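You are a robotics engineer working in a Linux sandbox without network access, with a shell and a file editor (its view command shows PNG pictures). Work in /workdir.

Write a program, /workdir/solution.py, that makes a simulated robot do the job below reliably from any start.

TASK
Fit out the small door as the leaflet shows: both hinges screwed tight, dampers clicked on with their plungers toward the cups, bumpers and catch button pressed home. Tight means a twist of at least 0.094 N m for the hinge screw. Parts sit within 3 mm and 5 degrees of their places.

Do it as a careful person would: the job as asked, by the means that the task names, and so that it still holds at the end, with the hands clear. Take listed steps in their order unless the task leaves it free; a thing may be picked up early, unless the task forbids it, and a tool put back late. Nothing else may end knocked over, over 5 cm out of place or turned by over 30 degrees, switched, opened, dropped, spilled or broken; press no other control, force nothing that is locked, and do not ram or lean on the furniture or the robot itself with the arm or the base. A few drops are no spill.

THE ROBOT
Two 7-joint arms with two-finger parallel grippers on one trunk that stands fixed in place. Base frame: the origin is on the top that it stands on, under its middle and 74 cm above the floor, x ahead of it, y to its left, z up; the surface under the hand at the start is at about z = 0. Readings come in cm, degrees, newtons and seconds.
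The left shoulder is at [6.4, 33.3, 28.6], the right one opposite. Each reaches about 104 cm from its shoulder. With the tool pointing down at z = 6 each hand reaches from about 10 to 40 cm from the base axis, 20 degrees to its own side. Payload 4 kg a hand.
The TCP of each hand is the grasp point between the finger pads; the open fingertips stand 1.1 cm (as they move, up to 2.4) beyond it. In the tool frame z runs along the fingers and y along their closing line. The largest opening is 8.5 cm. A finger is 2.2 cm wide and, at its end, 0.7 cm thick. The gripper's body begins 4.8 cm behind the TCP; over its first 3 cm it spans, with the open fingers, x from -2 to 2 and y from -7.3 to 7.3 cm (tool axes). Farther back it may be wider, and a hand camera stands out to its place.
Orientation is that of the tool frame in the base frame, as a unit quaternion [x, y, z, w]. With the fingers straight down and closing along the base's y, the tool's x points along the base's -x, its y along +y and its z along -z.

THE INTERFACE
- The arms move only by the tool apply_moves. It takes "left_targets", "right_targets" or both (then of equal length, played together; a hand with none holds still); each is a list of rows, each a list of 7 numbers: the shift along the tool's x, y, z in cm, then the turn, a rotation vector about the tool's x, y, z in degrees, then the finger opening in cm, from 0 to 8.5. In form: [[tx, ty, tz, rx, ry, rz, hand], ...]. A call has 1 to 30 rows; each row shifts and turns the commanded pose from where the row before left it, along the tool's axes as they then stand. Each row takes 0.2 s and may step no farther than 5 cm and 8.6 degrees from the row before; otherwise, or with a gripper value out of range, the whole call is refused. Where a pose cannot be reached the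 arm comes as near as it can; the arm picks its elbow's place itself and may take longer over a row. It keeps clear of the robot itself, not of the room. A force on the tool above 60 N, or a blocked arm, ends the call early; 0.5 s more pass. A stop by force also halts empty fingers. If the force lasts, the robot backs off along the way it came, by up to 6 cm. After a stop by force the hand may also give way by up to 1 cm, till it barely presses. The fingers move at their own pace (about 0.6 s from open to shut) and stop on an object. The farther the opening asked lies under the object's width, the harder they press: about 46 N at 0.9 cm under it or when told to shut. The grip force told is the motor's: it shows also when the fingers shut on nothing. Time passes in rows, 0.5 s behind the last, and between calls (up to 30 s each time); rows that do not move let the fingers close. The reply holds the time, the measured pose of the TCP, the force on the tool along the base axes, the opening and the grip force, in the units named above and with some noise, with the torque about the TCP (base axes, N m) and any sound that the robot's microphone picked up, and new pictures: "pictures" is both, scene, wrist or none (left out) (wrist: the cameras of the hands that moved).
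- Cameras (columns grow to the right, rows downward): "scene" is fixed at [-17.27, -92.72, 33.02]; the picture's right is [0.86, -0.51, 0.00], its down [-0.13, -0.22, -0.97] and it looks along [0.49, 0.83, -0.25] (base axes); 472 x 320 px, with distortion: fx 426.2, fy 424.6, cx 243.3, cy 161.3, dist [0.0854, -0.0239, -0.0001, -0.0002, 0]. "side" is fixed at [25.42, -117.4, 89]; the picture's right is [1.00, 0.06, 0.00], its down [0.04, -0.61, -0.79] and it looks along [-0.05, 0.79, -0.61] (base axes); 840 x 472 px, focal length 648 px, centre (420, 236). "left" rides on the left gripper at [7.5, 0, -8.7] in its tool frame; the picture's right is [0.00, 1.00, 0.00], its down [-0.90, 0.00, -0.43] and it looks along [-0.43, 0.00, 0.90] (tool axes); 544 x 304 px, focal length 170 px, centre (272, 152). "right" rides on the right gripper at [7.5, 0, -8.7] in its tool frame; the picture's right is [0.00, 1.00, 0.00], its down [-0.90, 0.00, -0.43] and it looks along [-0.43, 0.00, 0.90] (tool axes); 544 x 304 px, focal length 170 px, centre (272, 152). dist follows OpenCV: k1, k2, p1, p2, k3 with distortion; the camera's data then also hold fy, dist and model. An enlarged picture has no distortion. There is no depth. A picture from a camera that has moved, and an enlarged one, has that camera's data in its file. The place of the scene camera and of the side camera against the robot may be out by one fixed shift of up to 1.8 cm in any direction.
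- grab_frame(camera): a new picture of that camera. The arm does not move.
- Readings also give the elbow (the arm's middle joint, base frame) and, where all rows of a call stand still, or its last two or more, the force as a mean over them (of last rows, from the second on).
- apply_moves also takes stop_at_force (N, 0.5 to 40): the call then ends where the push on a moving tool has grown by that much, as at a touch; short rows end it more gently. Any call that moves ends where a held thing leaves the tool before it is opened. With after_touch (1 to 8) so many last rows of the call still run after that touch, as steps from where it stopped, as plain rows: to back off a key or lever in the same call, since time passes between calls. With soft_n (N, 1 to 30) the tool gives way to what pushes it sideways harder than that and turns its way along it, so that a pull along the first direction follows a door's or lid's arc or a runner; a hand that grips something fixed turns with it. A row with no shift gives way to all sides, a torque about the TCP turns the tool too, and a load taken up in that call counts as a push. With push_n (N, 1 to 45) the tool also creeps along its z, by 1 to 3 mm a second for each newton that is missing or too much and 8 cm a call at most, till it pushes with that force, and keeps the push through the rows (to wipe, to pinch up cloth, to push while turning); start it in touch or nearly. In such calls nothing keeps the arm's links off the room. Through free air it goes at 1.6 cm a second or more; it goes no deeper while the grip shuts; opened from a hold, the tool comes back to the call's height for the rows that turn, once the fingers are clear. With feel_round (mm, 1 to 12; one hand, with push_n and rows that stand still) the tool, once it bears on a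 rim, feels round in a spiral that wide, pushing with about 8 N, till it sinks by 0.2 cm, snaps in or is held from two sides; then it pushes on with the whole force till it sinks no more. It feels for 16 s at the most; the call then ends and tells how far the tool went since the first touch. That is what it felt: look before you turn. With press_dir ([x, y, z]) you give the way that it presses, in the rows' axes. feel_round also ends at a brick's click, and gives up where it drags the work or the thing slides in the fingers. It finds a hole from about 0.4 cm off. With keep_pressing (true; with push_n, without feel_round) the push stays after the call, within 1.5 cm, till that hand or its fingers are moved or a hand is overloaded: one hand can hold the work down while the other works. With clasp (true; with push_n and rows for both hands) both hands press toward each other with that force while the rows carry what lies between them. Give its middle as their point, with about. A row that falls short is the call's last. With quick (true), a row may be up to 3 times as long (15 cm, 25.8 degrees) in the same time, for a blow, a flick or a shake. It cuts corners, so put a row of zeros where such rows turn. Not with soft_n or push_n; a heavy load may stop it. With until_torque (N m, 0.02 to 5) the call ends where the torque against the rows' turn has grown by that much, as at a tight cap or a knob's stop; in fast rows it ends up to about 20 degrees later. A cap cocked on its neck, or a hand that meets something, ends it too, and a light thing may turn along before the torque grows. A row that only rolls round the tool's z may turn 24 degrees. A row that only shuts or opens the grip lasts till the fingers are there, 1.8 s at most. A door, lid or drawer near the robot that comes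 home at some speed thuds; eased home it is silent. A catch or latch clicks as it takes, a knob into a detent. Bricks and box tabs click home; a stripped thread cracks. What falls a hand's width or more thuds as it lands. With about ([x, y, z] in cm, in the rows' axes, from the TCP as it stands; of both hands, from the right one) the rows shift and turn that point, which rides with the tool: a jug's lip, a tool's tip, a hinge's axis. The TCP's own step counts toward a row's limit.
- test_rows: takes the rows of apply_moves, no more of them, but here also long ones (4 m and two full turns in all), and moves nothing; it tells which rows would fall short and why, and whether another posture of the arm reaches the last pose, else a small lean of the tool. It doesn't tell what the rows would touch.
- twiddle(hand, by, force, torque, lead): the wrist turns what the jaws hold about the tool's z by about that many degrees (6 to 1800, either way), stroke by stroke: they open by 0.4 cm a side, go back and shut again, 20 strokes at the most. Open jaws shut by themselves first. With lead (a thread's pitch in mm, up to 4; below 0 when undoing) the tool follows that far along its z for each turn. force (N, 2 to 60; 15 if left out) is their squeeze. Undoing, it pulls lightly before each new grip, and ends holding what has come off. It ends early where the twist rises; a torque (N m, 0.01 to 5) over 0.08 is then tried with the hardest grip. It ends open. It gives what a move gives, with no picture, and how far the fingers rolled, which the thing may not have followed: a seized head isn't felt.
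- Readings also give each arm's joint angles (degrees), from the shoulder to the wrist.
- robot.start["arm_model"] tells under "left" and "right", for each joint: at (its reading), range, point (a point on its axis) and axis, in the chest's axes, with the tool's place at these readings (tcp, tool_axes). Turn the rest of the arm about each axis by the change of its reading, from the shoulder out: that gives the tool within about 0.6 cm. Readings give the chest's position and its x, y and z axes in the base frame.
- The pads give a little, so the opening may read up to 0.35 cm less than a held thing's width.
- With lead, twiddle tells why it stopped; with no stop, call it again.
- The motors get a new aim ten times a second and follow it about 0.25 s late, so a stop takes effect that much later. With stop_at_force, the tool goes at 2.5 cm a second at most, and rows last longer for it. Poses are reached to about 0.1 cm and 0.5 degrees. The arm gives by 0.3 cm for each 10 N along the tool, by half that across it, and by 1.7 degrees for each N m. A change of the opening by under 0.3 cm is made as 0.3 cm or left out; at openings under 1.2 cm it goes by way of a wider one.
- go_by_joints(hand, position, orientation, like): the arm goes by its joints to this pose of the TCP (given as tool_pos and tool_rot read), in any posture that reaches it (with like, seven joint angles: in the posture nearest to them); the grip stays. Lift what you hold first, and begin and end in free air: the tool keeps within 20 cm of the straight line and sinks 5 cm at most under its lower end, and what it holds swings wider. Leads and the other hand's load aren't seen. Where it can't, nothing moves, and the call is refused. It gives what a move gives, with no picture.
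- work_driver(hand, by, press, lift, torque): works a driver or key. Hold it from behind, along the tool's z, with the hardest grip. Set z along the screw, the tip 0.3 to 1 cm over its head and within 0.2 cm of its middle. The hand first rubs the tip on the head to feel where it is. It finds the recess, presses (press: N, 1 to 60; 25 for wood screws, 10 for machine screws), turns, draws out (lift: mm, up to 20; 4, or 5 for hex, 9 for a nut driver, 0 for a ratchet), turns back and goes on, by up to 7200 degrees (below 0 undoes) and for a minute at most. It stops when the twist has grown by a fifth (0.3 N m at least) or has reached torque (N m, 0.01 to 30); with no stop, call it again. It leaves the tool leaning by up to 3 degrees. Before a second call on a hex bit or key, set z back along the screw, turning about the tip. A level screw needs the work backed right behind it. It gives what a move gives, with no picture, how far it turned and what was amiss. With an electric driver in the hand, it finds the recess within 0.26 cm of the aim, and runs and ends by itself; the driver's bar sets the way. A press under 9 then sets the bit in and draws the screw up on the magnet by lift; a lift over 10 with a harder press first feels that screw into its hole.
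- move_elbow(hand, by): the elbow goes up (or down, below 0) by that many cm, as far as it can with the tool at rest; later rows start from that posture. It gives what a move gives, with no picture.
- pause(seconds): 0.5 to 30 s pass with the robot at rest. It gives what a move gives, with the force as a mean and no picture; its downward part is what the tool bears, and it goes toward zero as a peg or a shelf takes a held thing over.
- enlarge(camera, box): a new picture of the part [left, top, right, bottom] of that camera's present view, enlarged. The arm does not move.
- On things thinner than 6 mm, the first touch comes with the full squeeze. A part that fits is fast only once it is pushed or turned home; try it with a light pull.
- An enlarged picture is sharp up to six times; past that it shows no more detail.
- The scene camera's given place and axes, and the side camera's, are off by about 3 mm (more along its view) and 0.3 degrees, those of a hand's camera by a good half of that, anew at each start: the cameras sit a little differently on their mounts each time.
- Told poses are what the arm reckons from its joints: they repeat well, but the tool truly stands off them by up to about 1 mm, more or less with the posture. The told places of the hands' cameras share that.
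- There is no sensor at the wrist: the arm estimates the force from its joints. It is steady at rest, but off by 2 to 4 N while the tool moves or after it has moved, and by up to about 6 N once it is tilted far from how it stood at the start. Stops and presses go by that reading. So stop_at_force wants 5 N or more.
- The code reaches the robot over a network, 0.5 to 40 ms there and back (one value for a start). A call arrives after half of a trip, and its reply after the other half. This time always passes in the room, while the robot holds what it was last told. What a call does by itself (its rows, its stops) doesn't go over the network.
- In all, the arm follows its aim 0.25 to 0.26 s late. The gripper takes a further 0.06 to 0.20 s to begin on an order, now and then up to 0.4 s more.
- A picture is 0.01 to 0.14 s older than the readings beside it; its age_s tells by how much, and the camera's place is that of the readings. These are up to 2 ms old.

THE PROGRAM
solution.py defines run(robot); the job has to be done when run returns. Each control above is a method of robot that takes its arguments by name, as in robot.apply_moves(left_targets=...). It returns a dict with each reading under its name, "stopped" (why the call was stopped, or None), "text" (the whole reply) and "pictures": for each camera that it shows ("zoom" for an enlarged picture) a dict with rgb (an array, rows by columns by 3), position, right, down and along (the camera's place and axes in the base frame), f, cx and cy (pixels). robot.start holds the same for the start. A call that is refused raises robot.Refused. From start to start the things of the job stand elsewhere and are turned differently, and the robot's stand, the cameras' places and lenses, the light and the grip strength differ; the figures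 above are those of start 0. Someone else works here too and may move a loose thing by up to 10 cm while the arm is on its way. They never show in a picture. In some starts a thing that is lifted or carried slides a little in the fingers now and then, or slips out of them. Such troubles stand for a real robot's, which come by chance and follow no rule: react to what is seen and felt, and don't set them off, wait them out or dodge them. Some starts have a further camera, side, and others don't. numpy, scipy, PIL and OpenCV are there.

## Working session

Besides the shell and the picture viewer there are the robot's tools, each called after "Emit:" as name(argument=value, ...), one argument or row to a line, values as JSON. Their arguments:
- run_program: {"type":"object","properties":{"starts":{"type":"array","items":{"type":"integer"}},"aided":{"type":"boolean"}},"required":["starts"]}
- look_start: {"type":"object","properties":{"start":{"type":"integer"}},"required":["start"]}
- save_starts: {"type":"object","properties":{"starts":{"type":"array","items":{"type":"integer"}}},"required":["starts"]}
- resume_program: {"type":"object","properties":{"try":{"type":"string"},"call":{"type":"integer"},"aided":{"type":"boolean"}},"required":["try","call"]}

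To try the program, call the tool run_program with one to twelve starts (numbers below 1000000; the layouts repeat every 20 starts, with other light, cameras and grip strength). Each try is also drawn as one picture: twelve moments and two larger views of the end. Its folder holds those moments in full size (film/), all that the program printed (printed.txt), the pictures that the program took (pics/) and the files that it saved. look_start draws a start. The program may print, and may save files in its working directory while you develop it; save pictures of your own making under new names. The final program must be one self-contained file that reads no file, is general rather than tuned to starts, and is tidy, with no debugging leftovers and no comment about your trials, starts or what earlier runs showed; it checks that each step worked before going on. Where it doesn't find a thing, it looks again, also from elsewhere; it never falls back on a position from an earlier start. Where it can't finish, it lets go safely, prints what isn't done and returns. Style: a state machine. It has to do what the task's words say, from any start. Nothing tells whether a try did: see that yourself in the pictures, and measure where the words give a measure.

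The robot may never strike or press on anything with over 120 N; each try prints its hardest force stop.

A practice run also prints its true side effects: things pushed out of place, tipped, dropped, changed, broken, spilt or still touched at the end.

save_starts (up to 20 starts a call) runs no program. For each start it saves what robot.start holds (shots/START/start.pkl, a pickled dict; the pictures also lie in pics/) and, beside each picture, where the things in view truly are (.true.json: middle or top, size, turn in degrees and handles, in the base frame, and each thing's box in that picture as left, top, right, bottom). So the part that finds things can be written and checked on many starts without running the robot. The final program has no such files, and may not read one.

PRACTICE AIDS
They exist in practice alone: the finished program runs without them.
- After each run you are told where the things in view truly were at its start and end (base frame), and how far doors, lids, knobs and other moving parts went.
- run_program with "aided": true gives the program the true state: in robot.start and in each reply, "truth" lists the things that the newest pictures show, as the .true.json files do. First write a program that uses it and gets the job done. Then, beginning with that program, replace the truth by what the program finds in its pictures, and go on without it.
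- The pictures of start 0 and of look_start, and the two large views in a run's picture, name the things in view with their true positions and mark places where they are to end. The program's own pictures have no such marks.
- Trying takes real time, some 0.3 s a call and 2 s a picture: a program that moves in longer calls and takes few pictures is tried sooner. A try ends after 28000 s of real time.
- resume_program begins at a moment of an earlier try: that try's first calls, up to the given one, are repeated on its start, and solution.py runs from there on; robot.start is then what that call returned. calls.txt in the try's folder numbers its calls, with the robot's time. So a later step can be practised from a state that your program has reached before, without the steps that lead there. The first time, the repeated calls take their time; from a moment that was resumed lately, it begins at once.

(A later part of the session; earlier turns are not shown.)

```bash
cd /workdir; cat src/a_core.py src/b_arm.py
```

```text
"""Fits out the small door: hinges, screws, dampers, bumpers and catch button.

Lengths are in cm, angles in degrees and forces in N, all in the base frame unless said otherwise.
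"""
import heapq
from collections import Counter
from copy import copy
from enum import Enum, auto
from functools import cached_property, lru_cache
from itertools import chain, groupby, islice, product

import cv2
import numpy as np
from scipy import ndimage
from scipy.optimize import least_squares
from scipy.spatial import ConvexHull
from scipy.spatial.transform import Rotation

# ----------------------------------------------------------------------------- geometry

UP = np.array([0.0, 0.0, 1.0])
DOWN = np.diag([-1.0, 1.0, -1.0])      # fingers straight down, closing along y


def unit(v):
    v = np.asarray(v, float)
    return v / np.maximum(np.linalg.norm(v, axis=-1, keepdims=True), 1e-9)


def turn(axis, degrees):
    """The matrix of a turn about a unit axis."""
    x, y, z = axis
    k = np.array([[0.0, -z, y], [z, 0.0, -x], [-y, x, 0.0]])
    a = np.radians(degrees)
    return np.eye(3) + np.sin(a) * k + (1.0 - np.cos(a)) * (k @ k)


def rot_x(degrees):
    return turn((1.0, 0.0, 0.0), degrees)


def rot_y(degrees):
    return turn((0.0, 1.0, 0.0), degrees)


def rot_z(degrees):
    return turn((0.0, 0.0, 1.0), degrees)


def from_vector(v):
    return turn(unit(v), np.linalg.norm(v))


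def to_vector(rot):
    return np.degrees(cv2.Rodrigues(np.ascontiguousarray(rot))[0].ravel())


def swing(a, b):
    """The rotation vector of the shortest turn that takes direction a to b."""
    c = np.array([a[1] * b[2] - a[2] * b[1], a[2] * b[0] - a[0] * b[2], a[0] * b[1] - a[1] * b[0]])
    return unit(c) * np.degrees(np.arctan2(np.linalg.norm(c), np.dot(a, b)))


def wrap(degrees):
    return (degrees + 180.0) % 360.0 - 180.0


def heading(v):
    return float(np.degrees(np.arctan2(v[1], v[0])))


def level(degrees):
    """The level unit vector with this heading."""
    return rot_z(degrees)[:, 0]


def aim(yaw, pitch=0.0):
    """A tool orientation: the camera looks toward yaw, the fingers lean that way by pitch."""
    return rot_z(yaw) @ rot_y(-pitch) @ DOWN


class Pose:
    """A place and an orientation."""

    def __init__(self, pos, rot=np.eye(3)):
        self.pos, self.rot = np.array(pos, float), np.array(rot, float)

    def __matmul__(self, other):
        return Pose(self.at(other.pos), self.rot @ other.rot)

    def inverse(self):
        return Pose(-self.rot.T @ self.pos, self.rot.T)

    def at(self, local):
        return np.asarray(local, float) @ self.rot.T + self.pos

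    def local(self, points):
        return (np.asarray(points, float) - self.pos) @ self.rot

    def shifted(self, shift):
        return Pose(self.pos + shift, self.rot)

    def raised(self, height):
        return self.shifted(height * UP)

    def backed(self, distance):
        return self.shifted(-distance * self.rot[:, 2])

    def nudged(self, shift=(0.0, 0.0, 0.0), turned=(0.0, 0.0, 0.0)):
        """Shifted, and turned about its own origin, in the base's axes."""
        return Pose(self.pos + shift, from_vector(turned) @ self.rot)

    @property
    def yaw(self):
        return heading(self.rot[:, 0])


def lean_and_yaw(rot):
    """A tool orientation as a lean (a rotation vector) and the yaw that it would have upright."""
    lean = swing(-UP, rot[:, 2])
    return lean, heading(-(from_vector(-lean) @ rot)[:, 0])


def between(a, b, extra_turns=0, stride=4.0, twist=7.5):
    """Tool poses from a (left out) to b: place, lean and yaw each change evenly."""
    (lean_a, yaw_a), (lean_b, yaw_b) = lean_and_yaw(a.rot), lean_and_yaw(b.rot)
    yaw = wrap(yaw_b - yaw_a) + 360.0 * extra_turns
    angle = np.hypot(yaw, np.linalg.norm(lean_b - lean_a)) + 0.3 * np.linalg.norm(lean_b - lean_a)
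    angle += abs(yaw) * 0.1 * min(1.0, np.linalg.norm(lean_b - lean_a) / 30.0)
    count = int(np.ceil(max(np.linalg.norm(b.pos - a.pos) / stride, angle / twist, 1e-6)))
    return [Pose(a.pos + s * (b.pos - a.pos),
                 from_vector(lean_a + s * (lean_b - lean_a)) @ aim(yaw_a + s * yaw))
            for s in np.arange(1, count + 1) / count]


class Failed(Exception):
    """A step did not work."""


class Stuck(Failed):
    """An arm finds no way from where it is."""


class Lost(Failed):
    """A thing is gone from where it was, near some place."""

    def __init__(self, thing, near, how):
        super().__init__(f"the {thing.name} {how}")
        self.thing, self.near = thing, near


# ----------------------------------------------------------------------------- arms

class Kinematics:
    """The joints of one arm, to foresee what it can reach and which way its wrist must roll."""

    def __init__(self, model, chest):
        self.rest = np.array(model["at"])
        self.high = np.max(model["range"], axis=1)
        self.points = chest.at(model["point"])
        self.axes = np.array([unit(chest.rot @ a) for a in model["axis"]])
        axes = Rotation.from_matrix(np.array(model["tool_axes"]).T).as_matrix()
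        self.tool = chest @ Pose(model["tcp"], axes)
        self.shoulder = np.r_[self.points[0, :2], self.points[1, 2]]
        self.wrist_length = np.linalg.norm(self.points[5] - self.tool.pos)
        self.senses = np.where(np.arange(7) % 2, 1.0, -np.sign(self.axes[0, 2]))
        self.upper_arm, self.forearm = np.linalg.norm(np.diff(self.points[[1, 3, 5]], axis=0), axis=1)

    def forward(self, joints):
        """The tool's pose and the Jacobian (cm and degrees, per degree)."""
        rot, shift = np.eye(3), np.zeros(3)
        points, axes = np.empty((7, 3)), np.empty((7, 3))
        for i in range(7):
            points[i], axes[i] = rot @ self.points[i] + shift, rot @ self.axes[i]
            rot = rot @ turn(self.axes[i], joints[i] - self.rest[i])
            shift = points[i] - rot @ self.points[i]
        tool = Pose(shift, rot) @ self.tool
        return tool, np.vstack([np.radians(np.cross(axes, tool.pos - points)).T, axes.T])

    def follow(self, joints, poses):
        """The joints after tracking poses with the least motion, and the least room to a limit;
        that is negative where the tool is left behind."""
        joints, room = np.array(joints, float), np.inf
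        for pose in poses:
            for _ in range(2):
                tool, jac = self.forward(joints)
                error = np.r_[pose.pos - tool.pos, to_vector(pose.rot @ tool.rot.T)]
                free = np.ones(7, bool)
                for _ in range(2):
                    step = (jac * free).T @ np.linalg.solve((jac * free) @ jac.T + 1e-3 * np.eye(6), error)
                    free &= (np.abs(joints + step) < self.high - 2.0) | (joints * step < 0.0)
                joints += free * step * min(1.0, 40.0 / (np.abs(step).max() + 1e-9))
            behind = np.linalg.norm(jac @ (free * step) - error) > 0.4
            room = min(room, np.min(self.high - np.abs(joints)), 25.0 - np.abs(step).max(), -1.0 if behind else np.inf)
        return joints, room

    def posture(self, poses):
        """The joints (with the wrist plain, and flipped over), the wrists and the elbows
        that take the tool to some poses with the elbow raised."""
        pos, rot = np.array([pose.pos for pose in poses]), np.array([pose.rot for pose in poses])
        wrist = pos - self.wrist_length * rot[:, :, 2]
        length, way = np.linalg.norm(wrist - self.shoulder, axis=1), unit(wrist - self.shoulder)
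        side = unit(np.cross(UP, way))
        along = (self.upper_arm ** 2 - self.forearm ** 2 + length ** 2) / (2.0 * length)
        out = np.sqrt(np.maximum(self.upper_arm ** 2 - along ** 2, 0.0))
        elbow = self.shoulder + along[:, None] * way + out[:, None] * np.cross(way, side)
        upper, fore = unit(elbow - self.shoulder), unit(wrist - elbow)
        pivot = unit(np.cross(fore, rot[:, :, 2]))
        pivot *= np.sign(np.sum(pivot * side, axis=1))[:, None]

        def angle(a, b, axis):
            return np.degrees(np.arctan2(np.sum(np.cross(a, b) * axis, axis=1), np.sum(a * b, axis=1)))

        joints = [angle(side, np.array([0.0, 1.0, 0.0]), UP), angle(UP, upper, side), 0.0 * length,
                  angle(upper, fore, side), angle(side, pivot, fore), angle(fore, rot[:, :, 2], pivot),
                  angle(-pivot, rot[:, :, 1], rot[:, :, 2])]
        plain = np.column_stack(joints) * self.senses
        return np.array([plain, wrap(plain * (1, 1, 1, 1, 1, -1, 1) + (0, 0, 0, 0, 180, 0, 180))]), wrist, elbow

    @staticmethod
    def easy(joints):
        return np.all(np.abs(joints) < (150.0, 120.0, 90.0, 141.5, 163.0, 110.0, 163.0), axis=-1) & (joints[..., 3] > 25.0)

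    def comfortable(self, joints):
        """Whether the wrist's joints have room left for fine work."""
        return np.all(np.abs(joints[4:]) < self.high[4:] - (8.0, 4.0, 8.0))

    def reaches(self, poses):
        """Which poses are within easy reach."""
        joints, wrist, _ = self.posture(poses)
        return self.easy(joints).any(0) & (np.linalg.norm((wrist - self.shoulder)[:, :2], axis=1) > 16.0)

    def lead(self, joints, a, b, loose):
        """The poses from a to b with the wrist rolling the way that its limit allows,
        and the joints at their end; None where there is no such way."""
        wanted = 0.0 if loose else max(0.0, min(3.0, np.min(self.high - np.abs(joints)) - 1.0))
        for extra in (0, -1, 1):
            poses = between(a, b, extra)
            if len(poses) < 50:
                end, room = self.follow(joints, poses)
                if room > wanted:
                    return poses, end
        return None


class Arm:
    """One arm with its newest readings and the pose that it was last told to take."""

    def __init__(self, robot, name):
        self.robot, self.name = robot, name
        start = robot.start
        chest = Pose(start["chest position"], np.array(start["chest axes"]).T)
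        self.kin = Kinematics(start["arm_model"][name], chest)
        self.reply = start
        self.opening = 8.5
        self.goal, self.free_moves = self.pose, 5
        self.touch, self.snapped = None, False      # where it was last held up, and whether something snapped on the way

    def reading(self, key):
        return np.array(self.reply[f"{self.name}_{key}"], float)

    @property
    def pose(self):
        return Pose(self.reading("tool_pos"), Rotation.from_quat(self.reading("tool_rot")).as_matrix())

    @property
    def gap(self):
        return float(self.reading("finger_gap"))

    @property
    def force(self):
        return self.reading("ft_force")

    @property
    def joints(self):
        return self.reading("joint angles")

    def heard(self, word):
        return word in self.reply["text"].lower()

    def take(self, reply):
        """Takes the reply of a call that left the commanded pose unknown."""
        self.reply = reply
        self.goal, self.free_moves = self.pose, 0
        return reply

    def off(self, pose):
        """How far the tool is from a pose, as distance and angle."""
        step = self.pose.inverse() @ pose
        return np.linalg.norm(step.pos), np.linalg.norm(to_vector(step.rot))

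    def rows(self, poses):
        rows, last = [], self.goal
        for pose in poses:
            step = last.inverse() @ pose
            rows.append([*map(float, step.pos), *map(float, to_vector(step.rot)), self.opening])
            last = pose
        return rows

    def play(self, poses, **options):
        """Moves through poses; tells whether the last one was reached unhindered."""
        for first in range(0, len(poses), 30):
            part = poses[first:first + 30]
            self.reply = self.robot.apply_moves(**{f"{self.name}_targets": self.rows(part)}, **options)
            distance, angle = self.off(part[-1])
            if self.reply["stopped"] or "push_n" in options or distance > 0.8 or angle > 3.0:
                self.take(self.reply)
                return False
            self.goal = part[-1]
        return True

    def line(self, pose, stride=4.0, **options):
        return self.play(between(self.goal, pose, 0, stride), **options)

    def fly(self, poses, **options):
        """A move in free air. The joints stick a little, so only the mean error is taken out."""
        if not self.play(poses, **options):
            return False
        self.free_moves += 1
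        error = self.goal.inverse() @ self.pose
        share = 1.0 / min(self.free_moves + 1, 8)
        self.goal = self.goal @ Pose(share * error.pos, from_vector(share * to_vector(error.rot)))
        return True

    def feel(self, pose, beyond, way=-UP, firm=0.26, step=0.15):
        """Goes along a way in small steps, to a pose and so far beyond it, till something holds
        the tool up. Tells how far short of the pose that was, or None where nothing did."""
        self.goal = self.goal.shifted(0.6 * (self.pose.pos - self.goal.pos))
        ahead, free, self.snapped = (pose.pos - self.goal.pos) @ way, self.force @ way, False
        for left in np.linspace(ahead, -beyond, int(np.ceil((ahead + beyond) / step - 0.1)) + 1)[1:]:
            error = self.pose.pos - self.goal.pos
            if left > 0.0 and error @ way > -0.14:
                self.goal = self.goal.shifted(0.5 * (error - way * (error @ way)))
            moved = self.play([pose.shifted(-left * way)])
            lag = (self.goal.pos - self.pose.pos) @ way
            self.snapped |= self.heard("snap")
            if not moved or lag + 0.02 * (free - self.force @ way) > firm:
                self.touch = self.pose
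                self.play([self.goal.shifted(-(lag + 0.02) * way)])
                return (pose.pos - self.touch.pos) @ way
        return None

    def tug(self):
        """Pulls up lightly, and tells whether something holds the tool down."""
        rest = self.goal
        held = self.feel(rest.raised(0.4), 0.0, UP, step=0.1) is not None
        self.play([rest])
        return held

    def press(self, forces):
        """Presses straight down with one force after another until something snaps home,
        eases off, and tells whether it did."""
        down = (-UP @ self.goal.rot).tolist()
        for force in forces:
            if not self.snapped:
                self.hold_still(8, push_n=force, press_dir=down)
                self.snapped = self.heard("snap")
        self.hold_still(8, push_n=5.0, press_dir=down)
        return self.snapped

    def hold_still(self, count=1, **options):
        return self.play([self.goal] * count, **options)

    def rest(self, seconds=0.5):
        self.reply = self.robot.pause(seconds=seconds)

    def grip(self, opening):
        self.opening = float(opening)
        self.hold_still()
        return self.gap

    def would_reach(self, poses):
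        """Asks the robot whether it can follow poses."""
        some = [poses[round(k)] for k in np.linspace(0, len(poses) - 1, min(len(poses), 30))]
        return "short" not in self.robot.test_rows(**{f"{self.name}_targets": self.rows(some)})["text"]

    def raise_elbow(self):
        """Takes the elbow up again where it has sunk to one side."""
        sunk = self.kin.posture([self.goal])[2][0, 2] - self.reading("elbow")[2]
        if sunk > 1.5:
            self.take(self.robot.move_elbow(hand=self.name, by=float(sunk)))

    def swing_to(self, pose, joints):
        """Goes to a pose by the joints; tells whether it could."""
        try:
            self.reply = self.robot.go_by_joints(
                hand=self.name, position=pose.pos.tolist(), like=joints.tolist(),
                orientation=Rotation.from_matrix(pose.rot).as_quat().tolist())
        except self.robot.Refused:
            return False
        self.take(self.reply)
        return self.off(pose)[0] < 1.0
```

```bash
cd /workdir; cat src/l_fit.py src/l_screw.py
```

```text
# ----------------------------------------------------------------------------- fitting things to the door

class Place:
    """Where a thing goes: a seat on the door or on the hinge of another place, and the marks
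    there that the camera aims by."""

    def __init__(self, name, number, hinge, seat, marks, peg=None):
        self.name, self.label, self.hinge, self.seat, self.peg = name, f"{name} {number}", hinge, seat, peg
        self.key, self.base = f"fitted {self.label}", hinge.key if hinge else "door"
        self.marks = np.atleast_2d(marks)


def leaflet_places():
    """The places in the leaflet's order. A small part's seat is where its tip is level with the door's face."""
    hinges = [Place("hinge", k + 1, None, Pose(HINGE_SEATS[k] + FLANGE * UP, rot_z(-90.0)), SCREW_HOLES[2 * k:2 * k + 2])
              for k in range(2)]
    screws = [Place("screw", 2 * k + j + 1, hinges[k], Pose(hole + (SCREW.tip - FLANGE) * UP), hole, SCREW)
              for k in range(2) for j, hole in enumerate(FLANGE_HOLES)]
    dampers = [Place("damper", k + 1, hinges[k], Pose((4.9, 0.0, 2.87), rot_z(180.0)),
                     np.vstack([FLANGE_HOLES, (7.2, 0.0, ARM_TOP)])) for k in range(2)]
    bumpers = [Place("bumper", k + 1, None, Pose(hole + BUMPER.tip * UP), hole, BUMPER) for k, hole in enumerate(BUMPER_HOLES)]
    button = Place(BUTTON.name, 1, None, Pose(BUTTON_HOLE + BUTTON.tip * UP), BUTTON_HOLE, BUTTON)
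    return hinges + screws + dampers + bumpers + [button]


PRESSES = (15.0, 25.0, 35.0, 45.0)
ASKEW = 3.0               # the most that a hinge may be turned in its cup
PEG_DEPTH = 0.9           # how far a bumper or button goes into its hole

# Where else to try when a thing does not go in where it was aimed.
PROBES = [np.zeros(3)] + [reach * level(way + 30.0 * (ring_number % 2))
                          for ring_number, reach in enumerate((0.1, 0.17, 0.2)) for way in (0, 180, 60, 240, 120, 300)]


class Fitter(Handler):
    """Fits what a hand holds to its place."""

    def seats(self, place):
        seat = self.things[place.base].pose @ place.seat
        return [seat.nudged(turned=(0.0, 0.0, yaw)) for yaw in range(0, 360, 20 if place.peg else 360)]

    def bring(self, hand, place, grasp, height):
        """Takes the hand to above a place. Gives the function that tells the tool's pose at the seat."""
        base = self.things[place.base]
        for _, pose in self.seatings(self.use(hand), grasp, self.seats(place), DOOR_TOP)[:8]:
            if hand.travel(pose.raised(height)):
                hand.check_load()
                seat = base.pose.inverse() @ pose @ grasp.tool.inverse()
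                return lambda: base.pose @ seat @ grasp.tool
        raise Stuck(f"the {hand.name} hand can't get to the place of {place.label}")

    def locate(self, place, view):
        """Corrects where the door is by a close view of a place on it; tells whether the view shows that place."""
        base, door = self.things[place.base], self.things["door"].pose
        if base.solid is HINGE:
            pose, score = fit_seated_hinge(view, base.pose, [body for body in self.room.fittings if body is not base])
            square = score > CLEAR and abs(wrap(pose.yaw - self.seats(place.hinge)[0].yaw)) < ASKEW
            if square:
                self.place_door(door.shifted(pose.at(CUP) - base.pose.at(CUP)))
                base.pose = pose
            return square
        marks = door.at(place.marks)
        holes = find_holes(view, DOOR_TOP, marks.mean(0), 4.5)
        ours, theirs = pair_up(marks, holes, 1.0)
        if len(ours) == len(marks):
            change = fit_flat(marks, holes[theirs])
            turned = abs(change.yaw) > 0.8
            self.place_door(change @ door if turned else door.shifted(holes[theirs].mean(0) - marks.mean(0)))
        return len(ours) == len(marks)

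    def sight(self, hand, place, seated, heights):
        """Looks at a place past the load, and finds the door anew if the place is not there."""
        for attempt in range(3):
            marks = self.things[place.base].pose.at(place.marks)
            around = np.vstack([ring(*mark, 0.8, 8)[0] for mark in marks])
            hand.peek(seated(), around, np.array(heights) + 1.5 * attempt)
            base = self.things[place.base]
            shown = [around, hand.goal.at(hand.load.pose.at(hand.held.whole.middles))]
            shown += [base.pose.at(FLANGE_HOLES)] * (base.solid is HINGE)
            view = hand.look(np.vstack(shown), 1.1, 40.0)
            hand.check_load()
            if self.locate(place, view):
                return view
            if attempt == 1:
                self.find_door_again(hand)
        if place.hinge and all(np.linalg.norm(screw.pose.pos - base.pose.pos) > 5.0 for screw in self.room.named("fitted screw")):
            raise self.missed(place.hinge, "has moved in its cup")
        raise Failed(f"the place of {place.label} is not to be seen")

    def show(self, hand):
        """A view of the load against the door's plain face."""
        door, tip = self.things["door"].pose, hand.load.pose.at(hand.held.whole.middles[0])
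        spots = [door.at((x, y, 0.0)) for x, y in product((0.0, -6.0, 6.0), (1.0, 4.0))]
        spots.sort(key=lambda spot: any(np.linalg.norm(spot - other.pose.pos) < 5.0 for other in self.room.loose))
        for spot, rot in product(spots, (aim(lean_and_yaw(hand.goal.rot)[1]), hand.goal.rot)):
            pose = Pose(spot - rot @ (tip + 12.0 * unit(tip - CAMERA.pos)), rot)
            if hand.kin.reaches([pose])[0] and hand.spare([pose], None, hand.load)[0] > 0.5 and hand.travel(pose):
                break
        view = hand.look(hand.goal.at(tip), 2.2)
        hand.check_load()
        return view

    def gauge(self, hand, views, spread, touch=None):
        """Corrects how the load sits in the hand, and tells by how many degrees that turned it."""
        tool, score = fit_held(hand.held.whole, hand.grasp, views, spread, touch)
        if score < (FAINT if isinstance(hand.held, Part) else CLEAR):
            raise Failed(f"the {hand.held.name} does not sit in the hand as it should")
        turned = np.linalg.norm(to_vector(tool.rot.T @ hand.grasp.tool.rot))
        hand.grasp.tool = tool
        return turned

    def sink(self, hand, pose, above, beyond, is_in, firm=0.26):
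        """Lowers the load from above a pose, and then round about, until is_in(how far short it stopped)."""
        for probe in PROBES:
            hand.move(pose.shifted(probe).raised(above))
            short = hand.feel(pose.shifted(probe), beyond, firm=firm)
            hand.check_load()
            if is_in(-beyond if short is None else short):
                return
            hand.move(Pose(np.r_[hand.goal.pos[:2], max(pose.pos[2] + above, hand.goal.pos[2] + 0.2)], pose.rot))
        raise Failed(f"the {hand.held.name} does not go in")

    def note(self, place, solid, height=0.0):
        """Takes note of a thing at its place."""
        body = self.things[place.key] = Body(solid, self.seats(place)[0].raised(height))
        return body

    def missed(self, place, how):
        """Takes note that a thing is not at its place after all, and gives the trouble to raise."""
        body = self.things.pop(place.key)
        return Lost(Loose(place.name, body.solid, body.pose, DOOR_TOP), body.pose.at(body.solid.middles[0]), how)

    def fit_hinge(self, hand, place):
        seated = self.bring(hand, place, hand.grasp, 4.0)
        views = [hand.look(hand.goal.at(hand.load.pose.at(HINGE.corners)), 0.5, 35.0)]
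        views.append(self.sight(hand, place, seated, (2.5, 4.0, 6.0)))
        self.gauge(hand, views, (0.7, 0.1, 0.4, 1.0, 8.0, 1.0))
        hand.go(seated().raised(2.6))
        self.sink(hand, seated(), 1.6, 0.3, lambda short: short < 0.25, 0.45)
        self.let_go(hand)
        hinge = self.note(place, HINGE)
        view = hand.look(hinge.pose.at(HINGE.corners), 0.5, 35.0)
        pose, score = fit_seated_hinge(view, hinge.pose, [])
        if score < CLEAR or np.linalg.norm(pose.pos - hinge.pose.pos) > 0.4 or abs(wrap(pose.yaw - hinge.pose.yaw)) > ASKEW - 0.5:
            raise self.missed(place, "does not sit in its cup")
        hinge.pose = pose

    def fit_damper(self, hand, place):
        seated = self.bring(hand, place, hand.grasp, 3.0)
        views = [hand.look(hand.goal.at(hand.load.pose.at(DAMPER.corners)), 0.5)]
        views.append(self.sight(hand, place, seated, (1.5, 3.0, 5.0)))
        self.gauge(hand, views, (0.6, 0.1, 0.3, 1.0, 8.0, 1.0))
        hand.go(seated().raised(2.0))
        self.sink(hand, seated(), 1.1, 0.0, lambda short: short < 0.5, 0.5)
        if not hand.press(PRESSES):
            raise Failed("the damper does not click on")
        self.note(place, DAMPER)
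        self.let_go(hand)

    def fit_peg(self, hand, place):
        """Sets a small part in its hole. A tap on the door's face beside it tells where its tip is."""
        part, door = hand.held, self.things["door"]
        seated = self.bring(hand, place, hand.grasp, 2.0)
        for _ in range(3):
            self.sight(hand, place, seated, (1.3, 2.2, 3.5))
            tap = seated().shifted(-1.9 * np.sign(door.pose.local(seated().pos)[1]) * door.pose.rot[:, 1])
            hand.go(tap.raised(1.4))
            hand.move(tap.raised(0.7), 0.35)
            if hand.feel(tap, 0.8) is None:
                raise Failed(f"the {part.name} does not stand out of the fingers")
            touch = hand.touch
            hand.move(hand.goal.raised(1.5))
            if self.gauge(hand, [self.show(hand)], (0.5, 0.08, 0.01, 7.0, 10.0, 0.1), touch) < 6.0:
                break
        hand.go(seated().raised(1.6))
        if part.peg is SCREW:
            self.sink(hand, seated(), 0.75, 0.2, lambda short: short < 0.16 and (hand.tug() or short < 0.08))
        else:
            self.sink(hand, seated().raised(-0.6), 1.05, 0.0, lambda short: short < 0.3)
        self.let_go(hand)
        body = self.note(place, part.peg.solid, 0.0 if part.peg is SCREW else -0.75)
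        view = hand.look(body.pose.pos, 2.2)
        if fit_standing(part.peg, body.pose, view)[1] < FAINT:
            raise self.missed(place, "does not stand in its hole")

    def press_home(self, place):
        """Presses a bumper or button home with the shut fingertips."""
        tips = Grasp(aim(0.0), (0.0, 0.0, place.peg.top - PEG_DEPTH + 0.6), 0.0, 0.0, 0.0, 0.0)
        hand = min(self.hands, key=lambda hand: (self.seatings(hand, tips, self.seats(place), DOOR_TOP) or [(99.0,)])[0][0])
        hand.grip(0.0)
        home = self.bring(hand, place, tips, 1.5)().raised(-0.6)
        hand.move(home.raised(1.0))
        if hand.feel(home, 0.3) is None:
            hand.move(home.raised(2.5))
            raise self.missed(place, "is not in its hole")
        snapped = hand.press(PRESSES)
        proud = hand.pose.pos[2] - home.pos[2]
        hand.move(hand.goal.raised(2.5))
        if not snapped and proud > 0.1:
            raise Failed(f"{place.label} does not go home")


# ----------------------------------------------------------------------------- driving the screws

RECESS = 0.35             # how deep the bit sits in a screw's head
THREAD = 1.05             # how far a screw goes in from where it stands


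class Screwer(Fitter):
    """Works the electric screwdriver, with the right hand."""

    def __init__(self, robot):
        super().__init__(robot)
        self.begun = set()

    def take_driver(self):
        if "driver" not in self.things:
            self.find_drivers()
        driver = self.things["driver"]
        grasps = [grasp for _, hand, grasp in self.rated(driver, driver.grasps()) if hand is self.right]
        if not grasps:
            raise Lost(driver, driver.pose.pos, "can't be grasped where it seems to be")
        self.pick(self.right, driver, grasps[0])

    def gauge_driver(self):
        """Corrects how the screwdriver sits in the hand by where its tip is seen."""
        hand, hold = self.right, self.right.load.pose
        pivot, guess = hold.at(hand.grasp.point), hold.at((0.0, 0.0, -DRIVER_LENGTH))
        tip = find_bit(hand.look(hand.goal.at(guess - (0.8, 0.0, 0.0)), 2.6), guess)
        if tip is None:
            raise Failed("the screwdriver's tip is not to be seen")
        rot = from_vector(swing(guess - pivot, tip - pivot))
        hand.grasp.tool = Pose(pivot + rot @ (hold.pos - pivot), rot @ hold.rot).inverse()

    def drive(self, place):
        """Drives a screw that stands in its hole until the twist rises with its head down on the flange."""
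        hand, screw = self.right, self.things[place.key]
        over = copy(place)
        over.seat = place.seat.raised(SCREW.top + DRIVER_LENGTH)
        seated = self.bring(hand, over, hand.grasp, 2.5)
        hand.go(seated().raised(1.0).shifted(5.5 * self.things["door"].pose.rot[:, 1]))
        self.gauge_driver()
        view = self.sight(hand, over, seated, (1.5, 3.0))
        seat = self.seats(place)[0]
        depths = (0.0, 0.35, 0.7, THREAD) if place in self.begun else (0.0,)
        heads = [fit_standing(SCREW, seat.raised(-depth), view) for depth in depths]
        head, score = max(heads, key=lambda head: head[1] - np.linalg.norm((head[0].pos - seat.pos)[:2]))
        pose = seated().shifted((head.pos - seat.pos) * (score > FAINT))
        hand.go(pose.raised(1.6))
        if score <= FAINT:
            felt = hand.feel(pose, RECESS + 0.3 + depths[-1])
            hand.move(pose.raised(1.6))
            if felt is None:
                raise self.missed(place, "is neither seen nor felt in its hole")
            pose = pose.raised(min(0.0, felt + RECESS))
        hand.feel(pose.raised(0.6), 0.0, step=0.2)
        self.begun.add(place)
        reply = hand.take(self.robot.work_driver(hand=hand.name, by=3600, press=15, lift=4, torque=0.3))
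        sunk = seated().pos[2] - hand.pose.pos[2] - RECESS
        hand.play([hand.goal @ Pose(np.zeros(3), rot_z(-1.0 * k)) for k in (1, 2, 3)])
        hand.line(hand.goal.backed(1.2), 0.3)
        hand.line(hand.goal.raised(2.0), 1.0)
        if "twist has grown" not in str(reply["stopped"]) or sunk < THREAD - 0.3:
            raise Failed(f"{place.label} is not tight")
        screw.pose = seat.raised(-THREAD)

    def return_driver(self):
        hand = self.right
        stand = hand.held.pose
        pose = stand @ hand.grasp.tool
        self.use(hand).go(pose.raised(9.0))
        self.sink(hand, pose.raised(5.5), 1.6, 0.0, lambda short: short < 0.3)
        hand.line(pose.raised(0.5), 0.6, stop_at_force=12.0)
        hand.feel(pose, 0.5)
        self.let_go(hand)
        self.things["driver"] = Driver(stand)
```

```bash
cd /workdir; cat src/k_handle.py src/m_job.py
```

```text
# ----------------------------------------------------------------------------- handling things

class Handler(Finder):
    """Picks things up, passes them from hand to hand and puts them down."""

    def __init__(self, robot):
        super().__init__(robot)
        self.in_vain = []       # the hands and tool poses of the grasps that brought nothing up

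    def seatings(self, hand, grasp, seats, ground):
        """The tool poses (each with a cost) that bring a thing in a grasp to one of some seats, best first."""
        poses = [seat @ grasp.tool for seat in seats]
        spares = hand.access(poses, grasp.opening, ground)
        options = [(2.0 * max(0.0, 0.8 - spare) + hand.view_cost(hover(pose), seat.pos[None] + 0.3 * UP)
                    + 0.02 * hand.effort(hand.goal, pose), pose)
                   for seat, pose, spare in zip(seats, poses, spares) if spare > 0.1]
        return sorted(options, key=lambda option: option[0])

    def offers(self, taker, thing, grasp, seats):
        """Yields the grasps by which a hand can take a thing over from a grasp and bring it to one of some seats."""
        for side in (-1, 1):
            offer = thing.offered(side * grasp.tool.rot[:, 1])
            if self.seatings(taker, offer, seats, DOOR_TOP):
                yield offer

    def rated(self, thing, grasps):
        """The grasps that a hand can take (cost, hand, grasp), best first."""
        grasps = [grasp for grasp in grasps if thing.pose.at(grasp.tips)[:, 2].min() > thing.ground + 0.02]
        options, marks = [], thing.pose.at(0.8 * thing.solid.middles)
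        for hand, opening in product(self.hands, {grasp.opening for grasp in grasps}):
            some = [grasp for grasp in grasps if grasp.opening == opening]
            poses = [thing.pose @ grasp.tool for grasp in some]
            for grasp, pose, spare in zip(some, poses, hand.access(poses, opening, thing.ground, [thing])):
                if spare > TOUCHING:
                    cost = 5.0 * grasp.use + grasp.cost + 16.0 * max(0.0, 0.3 - spare) + 0.5 * max(0.0, 1.5 - spare)
                    cost += 0.03 * np.linalg.norm(lean_and_yaw(pose.rot)[0]) + 0.02 * np.linalg.norm(pose.pos - hand.kin.shoulder)
                    cost += hand.view_cost(hover(pose), marks) + 0.2 * max(0.0, -hand.side * pose.pos[1] - 22.0)
                    cost += sum(4.0 for who, tried in self.in_vain if who is hand and hand.effort(tried, pose) < 3.0
                                and np.linalg.norm(tried.pos - pose.pos) < 2.0)
                    options.append((cost, hand, grasp))
        return sorted(options, key=lambda option: option[0])

    def ways_to_take(self, thing, seats):
        """Yields the ways (cost, hand, grasp) that bring a thing nearer to one of some seats, best first."""
        def useful(hand, grasp):
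            if grasp.use == PASS:
                return any(self.offers(hand.other, thing, grasp, seats))
            return self.seatings(hand, grasp, seats, DOOR_TOP)

        def sift(options):
            return (way for way in sorted(options, key=lambda way: way[0]) if way[2].use == MOVE or useful(*way[1:]))

        options = self.rated(thing, thing.grasps())
        yield from sift(way for way in options if way[0] < 16.0)
        yield from sift([way for way in options if way[0] >= 16.0] + self.rated(thing, thing.awkward_grasps()))
        yield from ((cost + 20.0, hand, grasp.serving(MOVE)) for cost, hand, grasp in options)

    def pick(self, hand, thing, grasp):
        """Takes a thing up."""
        self.in_vain.append((hand, thing.pose @ grasp.tool))
        self.use(hand).grip(grasp.opening)
        hand.go(hover(thing.pose @ grasp.tool).raised(thing.standoff))
        if thing.refit(hand.look(thing.pose.at(thing.solid.corners), 0.9), self.room) < thing.likeness:
            raise Lost(thing, thing.middle, "is not where it was")
        self.come_down(hand, thing, grasp)
        width = hand.grip(0.0)
        if not max(0.2, grasp.width - 0.7) < width < grasp.width + 0.6:
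            hand.grip(grasp.opening)
            raise Lost(thing, thing.middle, "did not come between the fingers")
        if isinstance(thing, Part) and abs(width - grasp.width) > 0.2:
            grasp.use, grasp.width = MOVE, width
        grasp.tool = thing.pose.inverse() @ hand.pose.shifted(hand.goal.rot[:, 1] * hand.pose.local(thing.pose.at(grasp.point))[1])
        hand.held, hand.grasp = thing, grasp
        self.room.forget(thing)
        hand.line(hand.goal.raised(thing.lift), 0.3 * thing.lift, stop_at_force=25.0)
        hand.check_load()
        self.in_vain.pop()

    def come_down(self, hand, thing, grasp):
        """Brings the open fingers round a thing. Next to a wall they come down
        a little away from it, and where they must nearly touch the ground they feel for it."""
        pose = thing.pose @ grasp.tool
        shifts = [np.zeros(3)] + [0.45 * unit(np.cross(UP, side * pose.rot[:, 1])) for side in (-1, 1)]
        shifts += [side * 0.15 * unit(pose.rot[:, 1] * (1, 1, 0)) for side in (-1, 1)]
        spares = hand.access([pose.shifted(shift) for shift in shifts], grasp.opening, thing.ground, [thing])
        aside = pose.shifted(shifts[np.argmax(spares) if 0.0 < np.max(spares) - 0.1 > spares[0] < 0.4 else 0])
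        low = thing.pose.at(grasp.tips)[:, 2].min() - thing.ground < 0.15
        if thing.standoff:
            hand.move(hover(aside), 1.0)
        hand.move(aside.raised(1.0))
        hand.move(aside.raised(0.5), 0.25)
        short = hand.feel(aside, 0.3 if low else 0.0, firm=0.26)
        if short is not None and short > 0.3:
            raise Failed(f"the fingers can't get down to the {thing.name}")
        hand.line(Pose(np.r_[pose.pos[:2], hand.goal.pos[2]], pose.rot), 0.12, stop_at_force=7.0)

    def let_go(self, hand):
        """Opens the fingers and takes the hand up."""
        lift = hand.held.lift
        hand.grip(hand.grasp.opening)
        hand.held = hand.grasp = None
        hand.move(hand.goal.raised(lift))

    def set_down(self, hand, seats):
        """Puts the load down on the door's free middle, turned so that it can be taken better."""
        thing, door = hand.held, self.things["door"].pose
        height = thing.pose.pos[2] - thing.pose.at(thing.whole.corners)[:, 2].min()
        spots = [door.at((x, y, height)) for x, y in product((-7.0, 0.0, 7.0), (-1.0, 4.0))]
        spots = [spot for spot in spots if all(np.linalg.norm(spot - other.pose.pos) > 5.0 for other in self.room.loose)]
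        rests = [Pose(spot, rot_z(yaw) @ thing.pose.rot) for spot in spots for yaw in range(0, 360, 30)]
        options = self.seatings(hand, hand.grasp, rests, DOOR_TOP)
        options.sort(key=lambda option: option[0] + 0.1 * np.linalg.norm(option[1].pos[:2] - (33.0, 0.0)))

        def laid(pose):
            twin = copy(thing)
            twin.pose, twin.ground = pose @ hand.grasp.tool.inverse(), DOOR_TOP
            return twin

        def helps(pose):
            return next(self.ways_to_take(laid(pose), seats), (99.0,))[0] < 10.0

        poses = [pose for _, pose in options[:24]]
        for pose in chain(filter(helps, poses), poses):
            if hand.travel(pose.raised(1.5)):
                hand.check_load()
                hand.move(pose.raised(0.6), 0.3)
                hand.feel(pose, 0.8)
                thing = laid(pose)
                self.let_go(hand)
                return thing
        raise Stuck(f"there is no room to put the {thing.name} down")

    def meetings(self, giver, seats):
        """Yields the ways to pass a part over, best first: the giver's pose, the taker's
        pose for a first look and for taking it, and the taker's grasp."""
        taker, offers = giver.other, list(self.offers(giver.other, giver.held, giver.grasp, seats))
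        rots = [rot_z(yaw) @ rot_y(tilt) @ rot_z(roll) for yaw in range(0, 360, 30)
                for tilt in (35.0, 50.0, 65.0, 90.0) for roll in range(0, 360, 30)]
        rots = [rot for rot in rots if (rot @ giver.grasp.tool.rot)[2, 2] < 0.1 and rot[1, 2] * taker.side > -0.1]
        for places in (product((26.0, 33.0), (-8.0, 4.0), (11.0, 20.0)), product((33.0, 40.0), (-8.0, 4.0), (28.0, 36.0))):
            options = []
            for place, offer in product(places, offers):
                gives, takes = ([Pose(place, rot) @ grasp.tool for rot in rots] for grasp in (giver.grasp, offer))
                costs = giver.strain(gives) + taker.strain(takes) + taker.strain([take.backed(4.0) for take in takes])
                options += [(cost + 0.1 * place[2] + 0.03 * giver.effort(giver.goal, give), give, take, offer)
                            for cost, give, take in zip(costs, gives, takes) if cost < 50.0]
            for _, give, take, offer in sorted(options, key=lambda option: option[0])[:300]:
                boxes = giver.outline([give], giver.gap, giver.load)[0]
                aside = take.backed(3.0).shifted(4.5 * take.rot[:, 1] * np.sign(take.rot[:, 1] @ give.rot[:, 2] + 1e-6))
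                if (giver.spare([give, give.backed(4.0)], alone=True).min() > 1.5
                        and taker.spare([take, take.backed(4.0), aside], offer.opening, alone=True).min() > 1.5
                        and gaps(taker.outline([take.backed(3.0)], offer.opening, None)[0], boxes, 3.0).min() > 1.5):
                    yield give, aside, take, offer

    def pass_over(self, giver, seats):
        """Passes a part that is held from below to the other hand, which takes it from above."""
        taker, part = giver.other, giver.held
        for give, aside, take, offer in islice(self.meetings(giver, seats), 24):
            self.use(giver)
            taker.grip(offer.opening)
            if giver.travel(give) and taker.travel(aside):
                break
        else:
            raise Stuck("the hands find no place to meet")
        guess = giver.pose @ giver.load.pose
        views = [taker.look(guess.pos, 2.0)]
        taker.move(take.backed(3.0), 1.5)
        views.append(taker.look(guess.pos, 2.0))
        giver.reply = taker.reply
        giver.check_load()
        seen, score = fit_offered(part, guess, views, Body(fingers(round(giver.gap, 1)), giver.pose))
        if score < FAINT:
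            raise Failed(f"the {part.name} is not where the {giver.name} hand should hold it")
        take = seen @ offer.tool
        taker.move(take.backed(0.9))
        taker.feel(take, 0.0, take.rot[:, 2])
        if abs(taker.grip(0.0) - offer.width) > 0.2:
            taker.grip(offer.opening)
            taker.move(taker.goal.backed(3.0))
            raise Failed(f"the {taker.name} hand missed the {part.name}")
        giver.grip(giver.grasp.opening + 0.3)
        taker.held, taker.grasp, giver.held, giver.grasp = part, offer, None, None
        part.pose = Pose(part.pose.pos)
        giver.move(giver.goal.backed(4.0), 1.0)
        giver.park()


# ----------------------------------------------------------------------------- the state machine

class State(Enum):
    SURVEY = auto()
    RETREAT = auto()
    CHOOSE = auto()
    FIND = auto()
    SEEK = auto()
    PICK = auto()
    SET_DOWN = auto()
    PASS_OVER = auto()
    FIT = auto()
    PRESS = auto()
    TAKE_DRIVER = auto()
    DRIVE = auto()
    RETURN_DRIVER = auto()
    FINISH = auto()
    END = auto()


class Job(Screwer):
    """Each state does one step, checks it, and tells the next state; a step that fails leads to recover."""

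    PATIENCE = 16           # failures and detours for one place

    def __init__(self, robot):
        super().__init__(robot)
        places = leaflet_places()
        self.steps = [(State.FIT, place) for place in places[:6]] + [(State.DRIVE, place) for place in places[2:6]]
        self.steps += [(State.FIT, place) for place in places[6:8]]
        self.steps += [(kind, place) for place in places[8:] for kind in (State.FIT, State.PRESS)]
        self.fast = set()
        self.place = None
        self.failures = Counter()
        self.missing = []       # the things that have to be seen anew, each with a point near it
        self.searches = []      # the stocks that are to be completed, each with a point to begin at

    @property
    def holder(self):
        return next((hand for hand in self.hands if hand.held), None)

    def open_steps(self):
        return [(kind, place) for kind, place in self.steps
                if not (place.key in self.things if kind is State.FIT else place.label in self.fast)]

    def on_survey(self):
        self.survey()
        self.searches = [(SMALL_STOCK, self.things["screw board"].pose.pos), (LARGE_STOCK, self.things["hinge board"].pose.pos)]
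        return State.CHOOSE

    def on_retreat(self):
        for hand in sorted(self.hands, key=lambda hand: -hand.goal.pos[2]):
            hand.park()
        return State.CHOOSE

    def on_choose(self):
        kind, self.place = (self.open_steps() or [(State.FINISH, None)])[0]
        held = self.holder and self.holder.held
        if self.failures[self.place] > self.PATIENCE:
            return State.RETURN_DRIVER if isinstance(held, Driver) else State.SET_DOWN if held else State.FINISH
        if isinstance(held, Driver):
            return State.DRIVE if kind is State.DRIVE else State.RETURN_DRIVER
        if held and held.name != self.place.name:
            return State.SET_DOWN
        if held:
            return {FIT: State.FIT, PASS: State.PASS_OVER, MOVE: State.SET_DOWN}[self.holder.grasp.use]
        if self.missing:
            return State.SEEK
        if self.searches:
            return State.FIND
        if kind is not State.FIT:
            return State.TAKE_DRIVER if kind is State.DRIVE else kind
        return State.PICK if self.known(self.place.name) else State.FIND

    def on_find(self):
        stock, board = (SMALL_STOCK, "screw board") if self.place.peg else (LARGE_STOCK, "hinge board")
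        self.find(*self.searches.pop() if self.searches else (stock, self.things[board].pose.pos))
        return State.CHOOSE

    def on_seek(self):
        thing, near = self.missing.pop()
        stock = LARGE_STOCK if thing.name in LARGE_STOCK else SMALL_STOCK
        self.searches.append((stock, near))
        self.inspect(self.under(near), stock)
        return State.CHOOSE

    def on_pick(self):
        seats = self.seats(self.place)
        ways = [(*way, thing) for thing in self.known(self.place.name) for way in islice(self.ways_to_take(thing, seats), 1)]
        if not ways:
            thing = self.known(self.place.name)[0]
            raise Lost(thing, thing.middle, "can't be grasped where it seems to be")
        _, hand, grasp, thing = min(ways, key=lambda way: way[0])
        self.pick(hand, thing, grasp)
        return State.CHOOSE

    def on_set_down(self):
        thing = self.set_down(self.holder, self.seats(self.place))
        self.missing.append((thing, thing.middle))
        self.failures[self.place] += 1
        return State.CHOOSE

    def on_pass_over(self):
        self.pass_over(self.holder, self.seats(self.place))
        return State.CHOOSE

    def on_fit(self):
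        {"hinge": self.fit_hinge, "damper": self.fit_damper}.get(self.place.name, self.fit_peg)(self.holder, self.place)
        return State.CHOOSE

    def on_press(self):
        self.press_home(self.place)
        self.fast.add(self.place.label)
        return State.CHOOSE

    def on_take_driver(self):
        self.take_driver()
        return State.CHOOSE

    def on_drive(self):
        self.drive(self.place)
        self.fast.add(self.place.label)
        return State.CHOOSE

    def on_return_driver(self):
        self.return_driver()
        return State.CHOOSE

    def on_finish(self):
        for hand in self.hands:
            hand.park()
        return State.END

    def recover(self, state, trouble):
        """The state to go on from after a failure."""
        self.failures[self.place] += 1
        if self.failures[self.place] > self.PATIENCE + 3:
            return State.END
        for hand in self.hands:
            try:
                hand.check_load()
            except Lost as loss:
                trouble = loss
        if isinstance(trouble, Lost):
            self.room.forget(trouble.thing)
            if not isinstance(trouble.thing, Driver):
                self.missing.append((trouble.thing, trouble.near))
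        elif self.holder and not isinstance(self.holder.held, Driver):
            self.holder.grasp.failures += 1
            if self.holder.grasp.failures > 1:
                self.holder.grasp.use = MOVE
        if state is State.SURVEY:
            return state if self.failures[self.place] < 4 else State.END
        return State.RETREAT if isinstance(trouble, Stuck) and state is not State.RETREAT else State.CHOOSE

    def step(self, state):
        try:
            return getattr(self, f"on_{state.name.lower()}")()
        except (Failed, self.robot.Refused) as trouble:
            print(f"{state.name.lower().replace('_', ' ')}: {trouble}")
            return self.recover(state, trouble)

    def run(self, state=State.SURVEY):
        while state is not State.END:
            state = self.step(state)
        left = [place.label for _, place in self.open_steps()]
        print("Not done: " + ", ".join(dict.fromkeys(left)) if left else "The door is fitted out.")


def run(robot):
    Job(robot).run()
```

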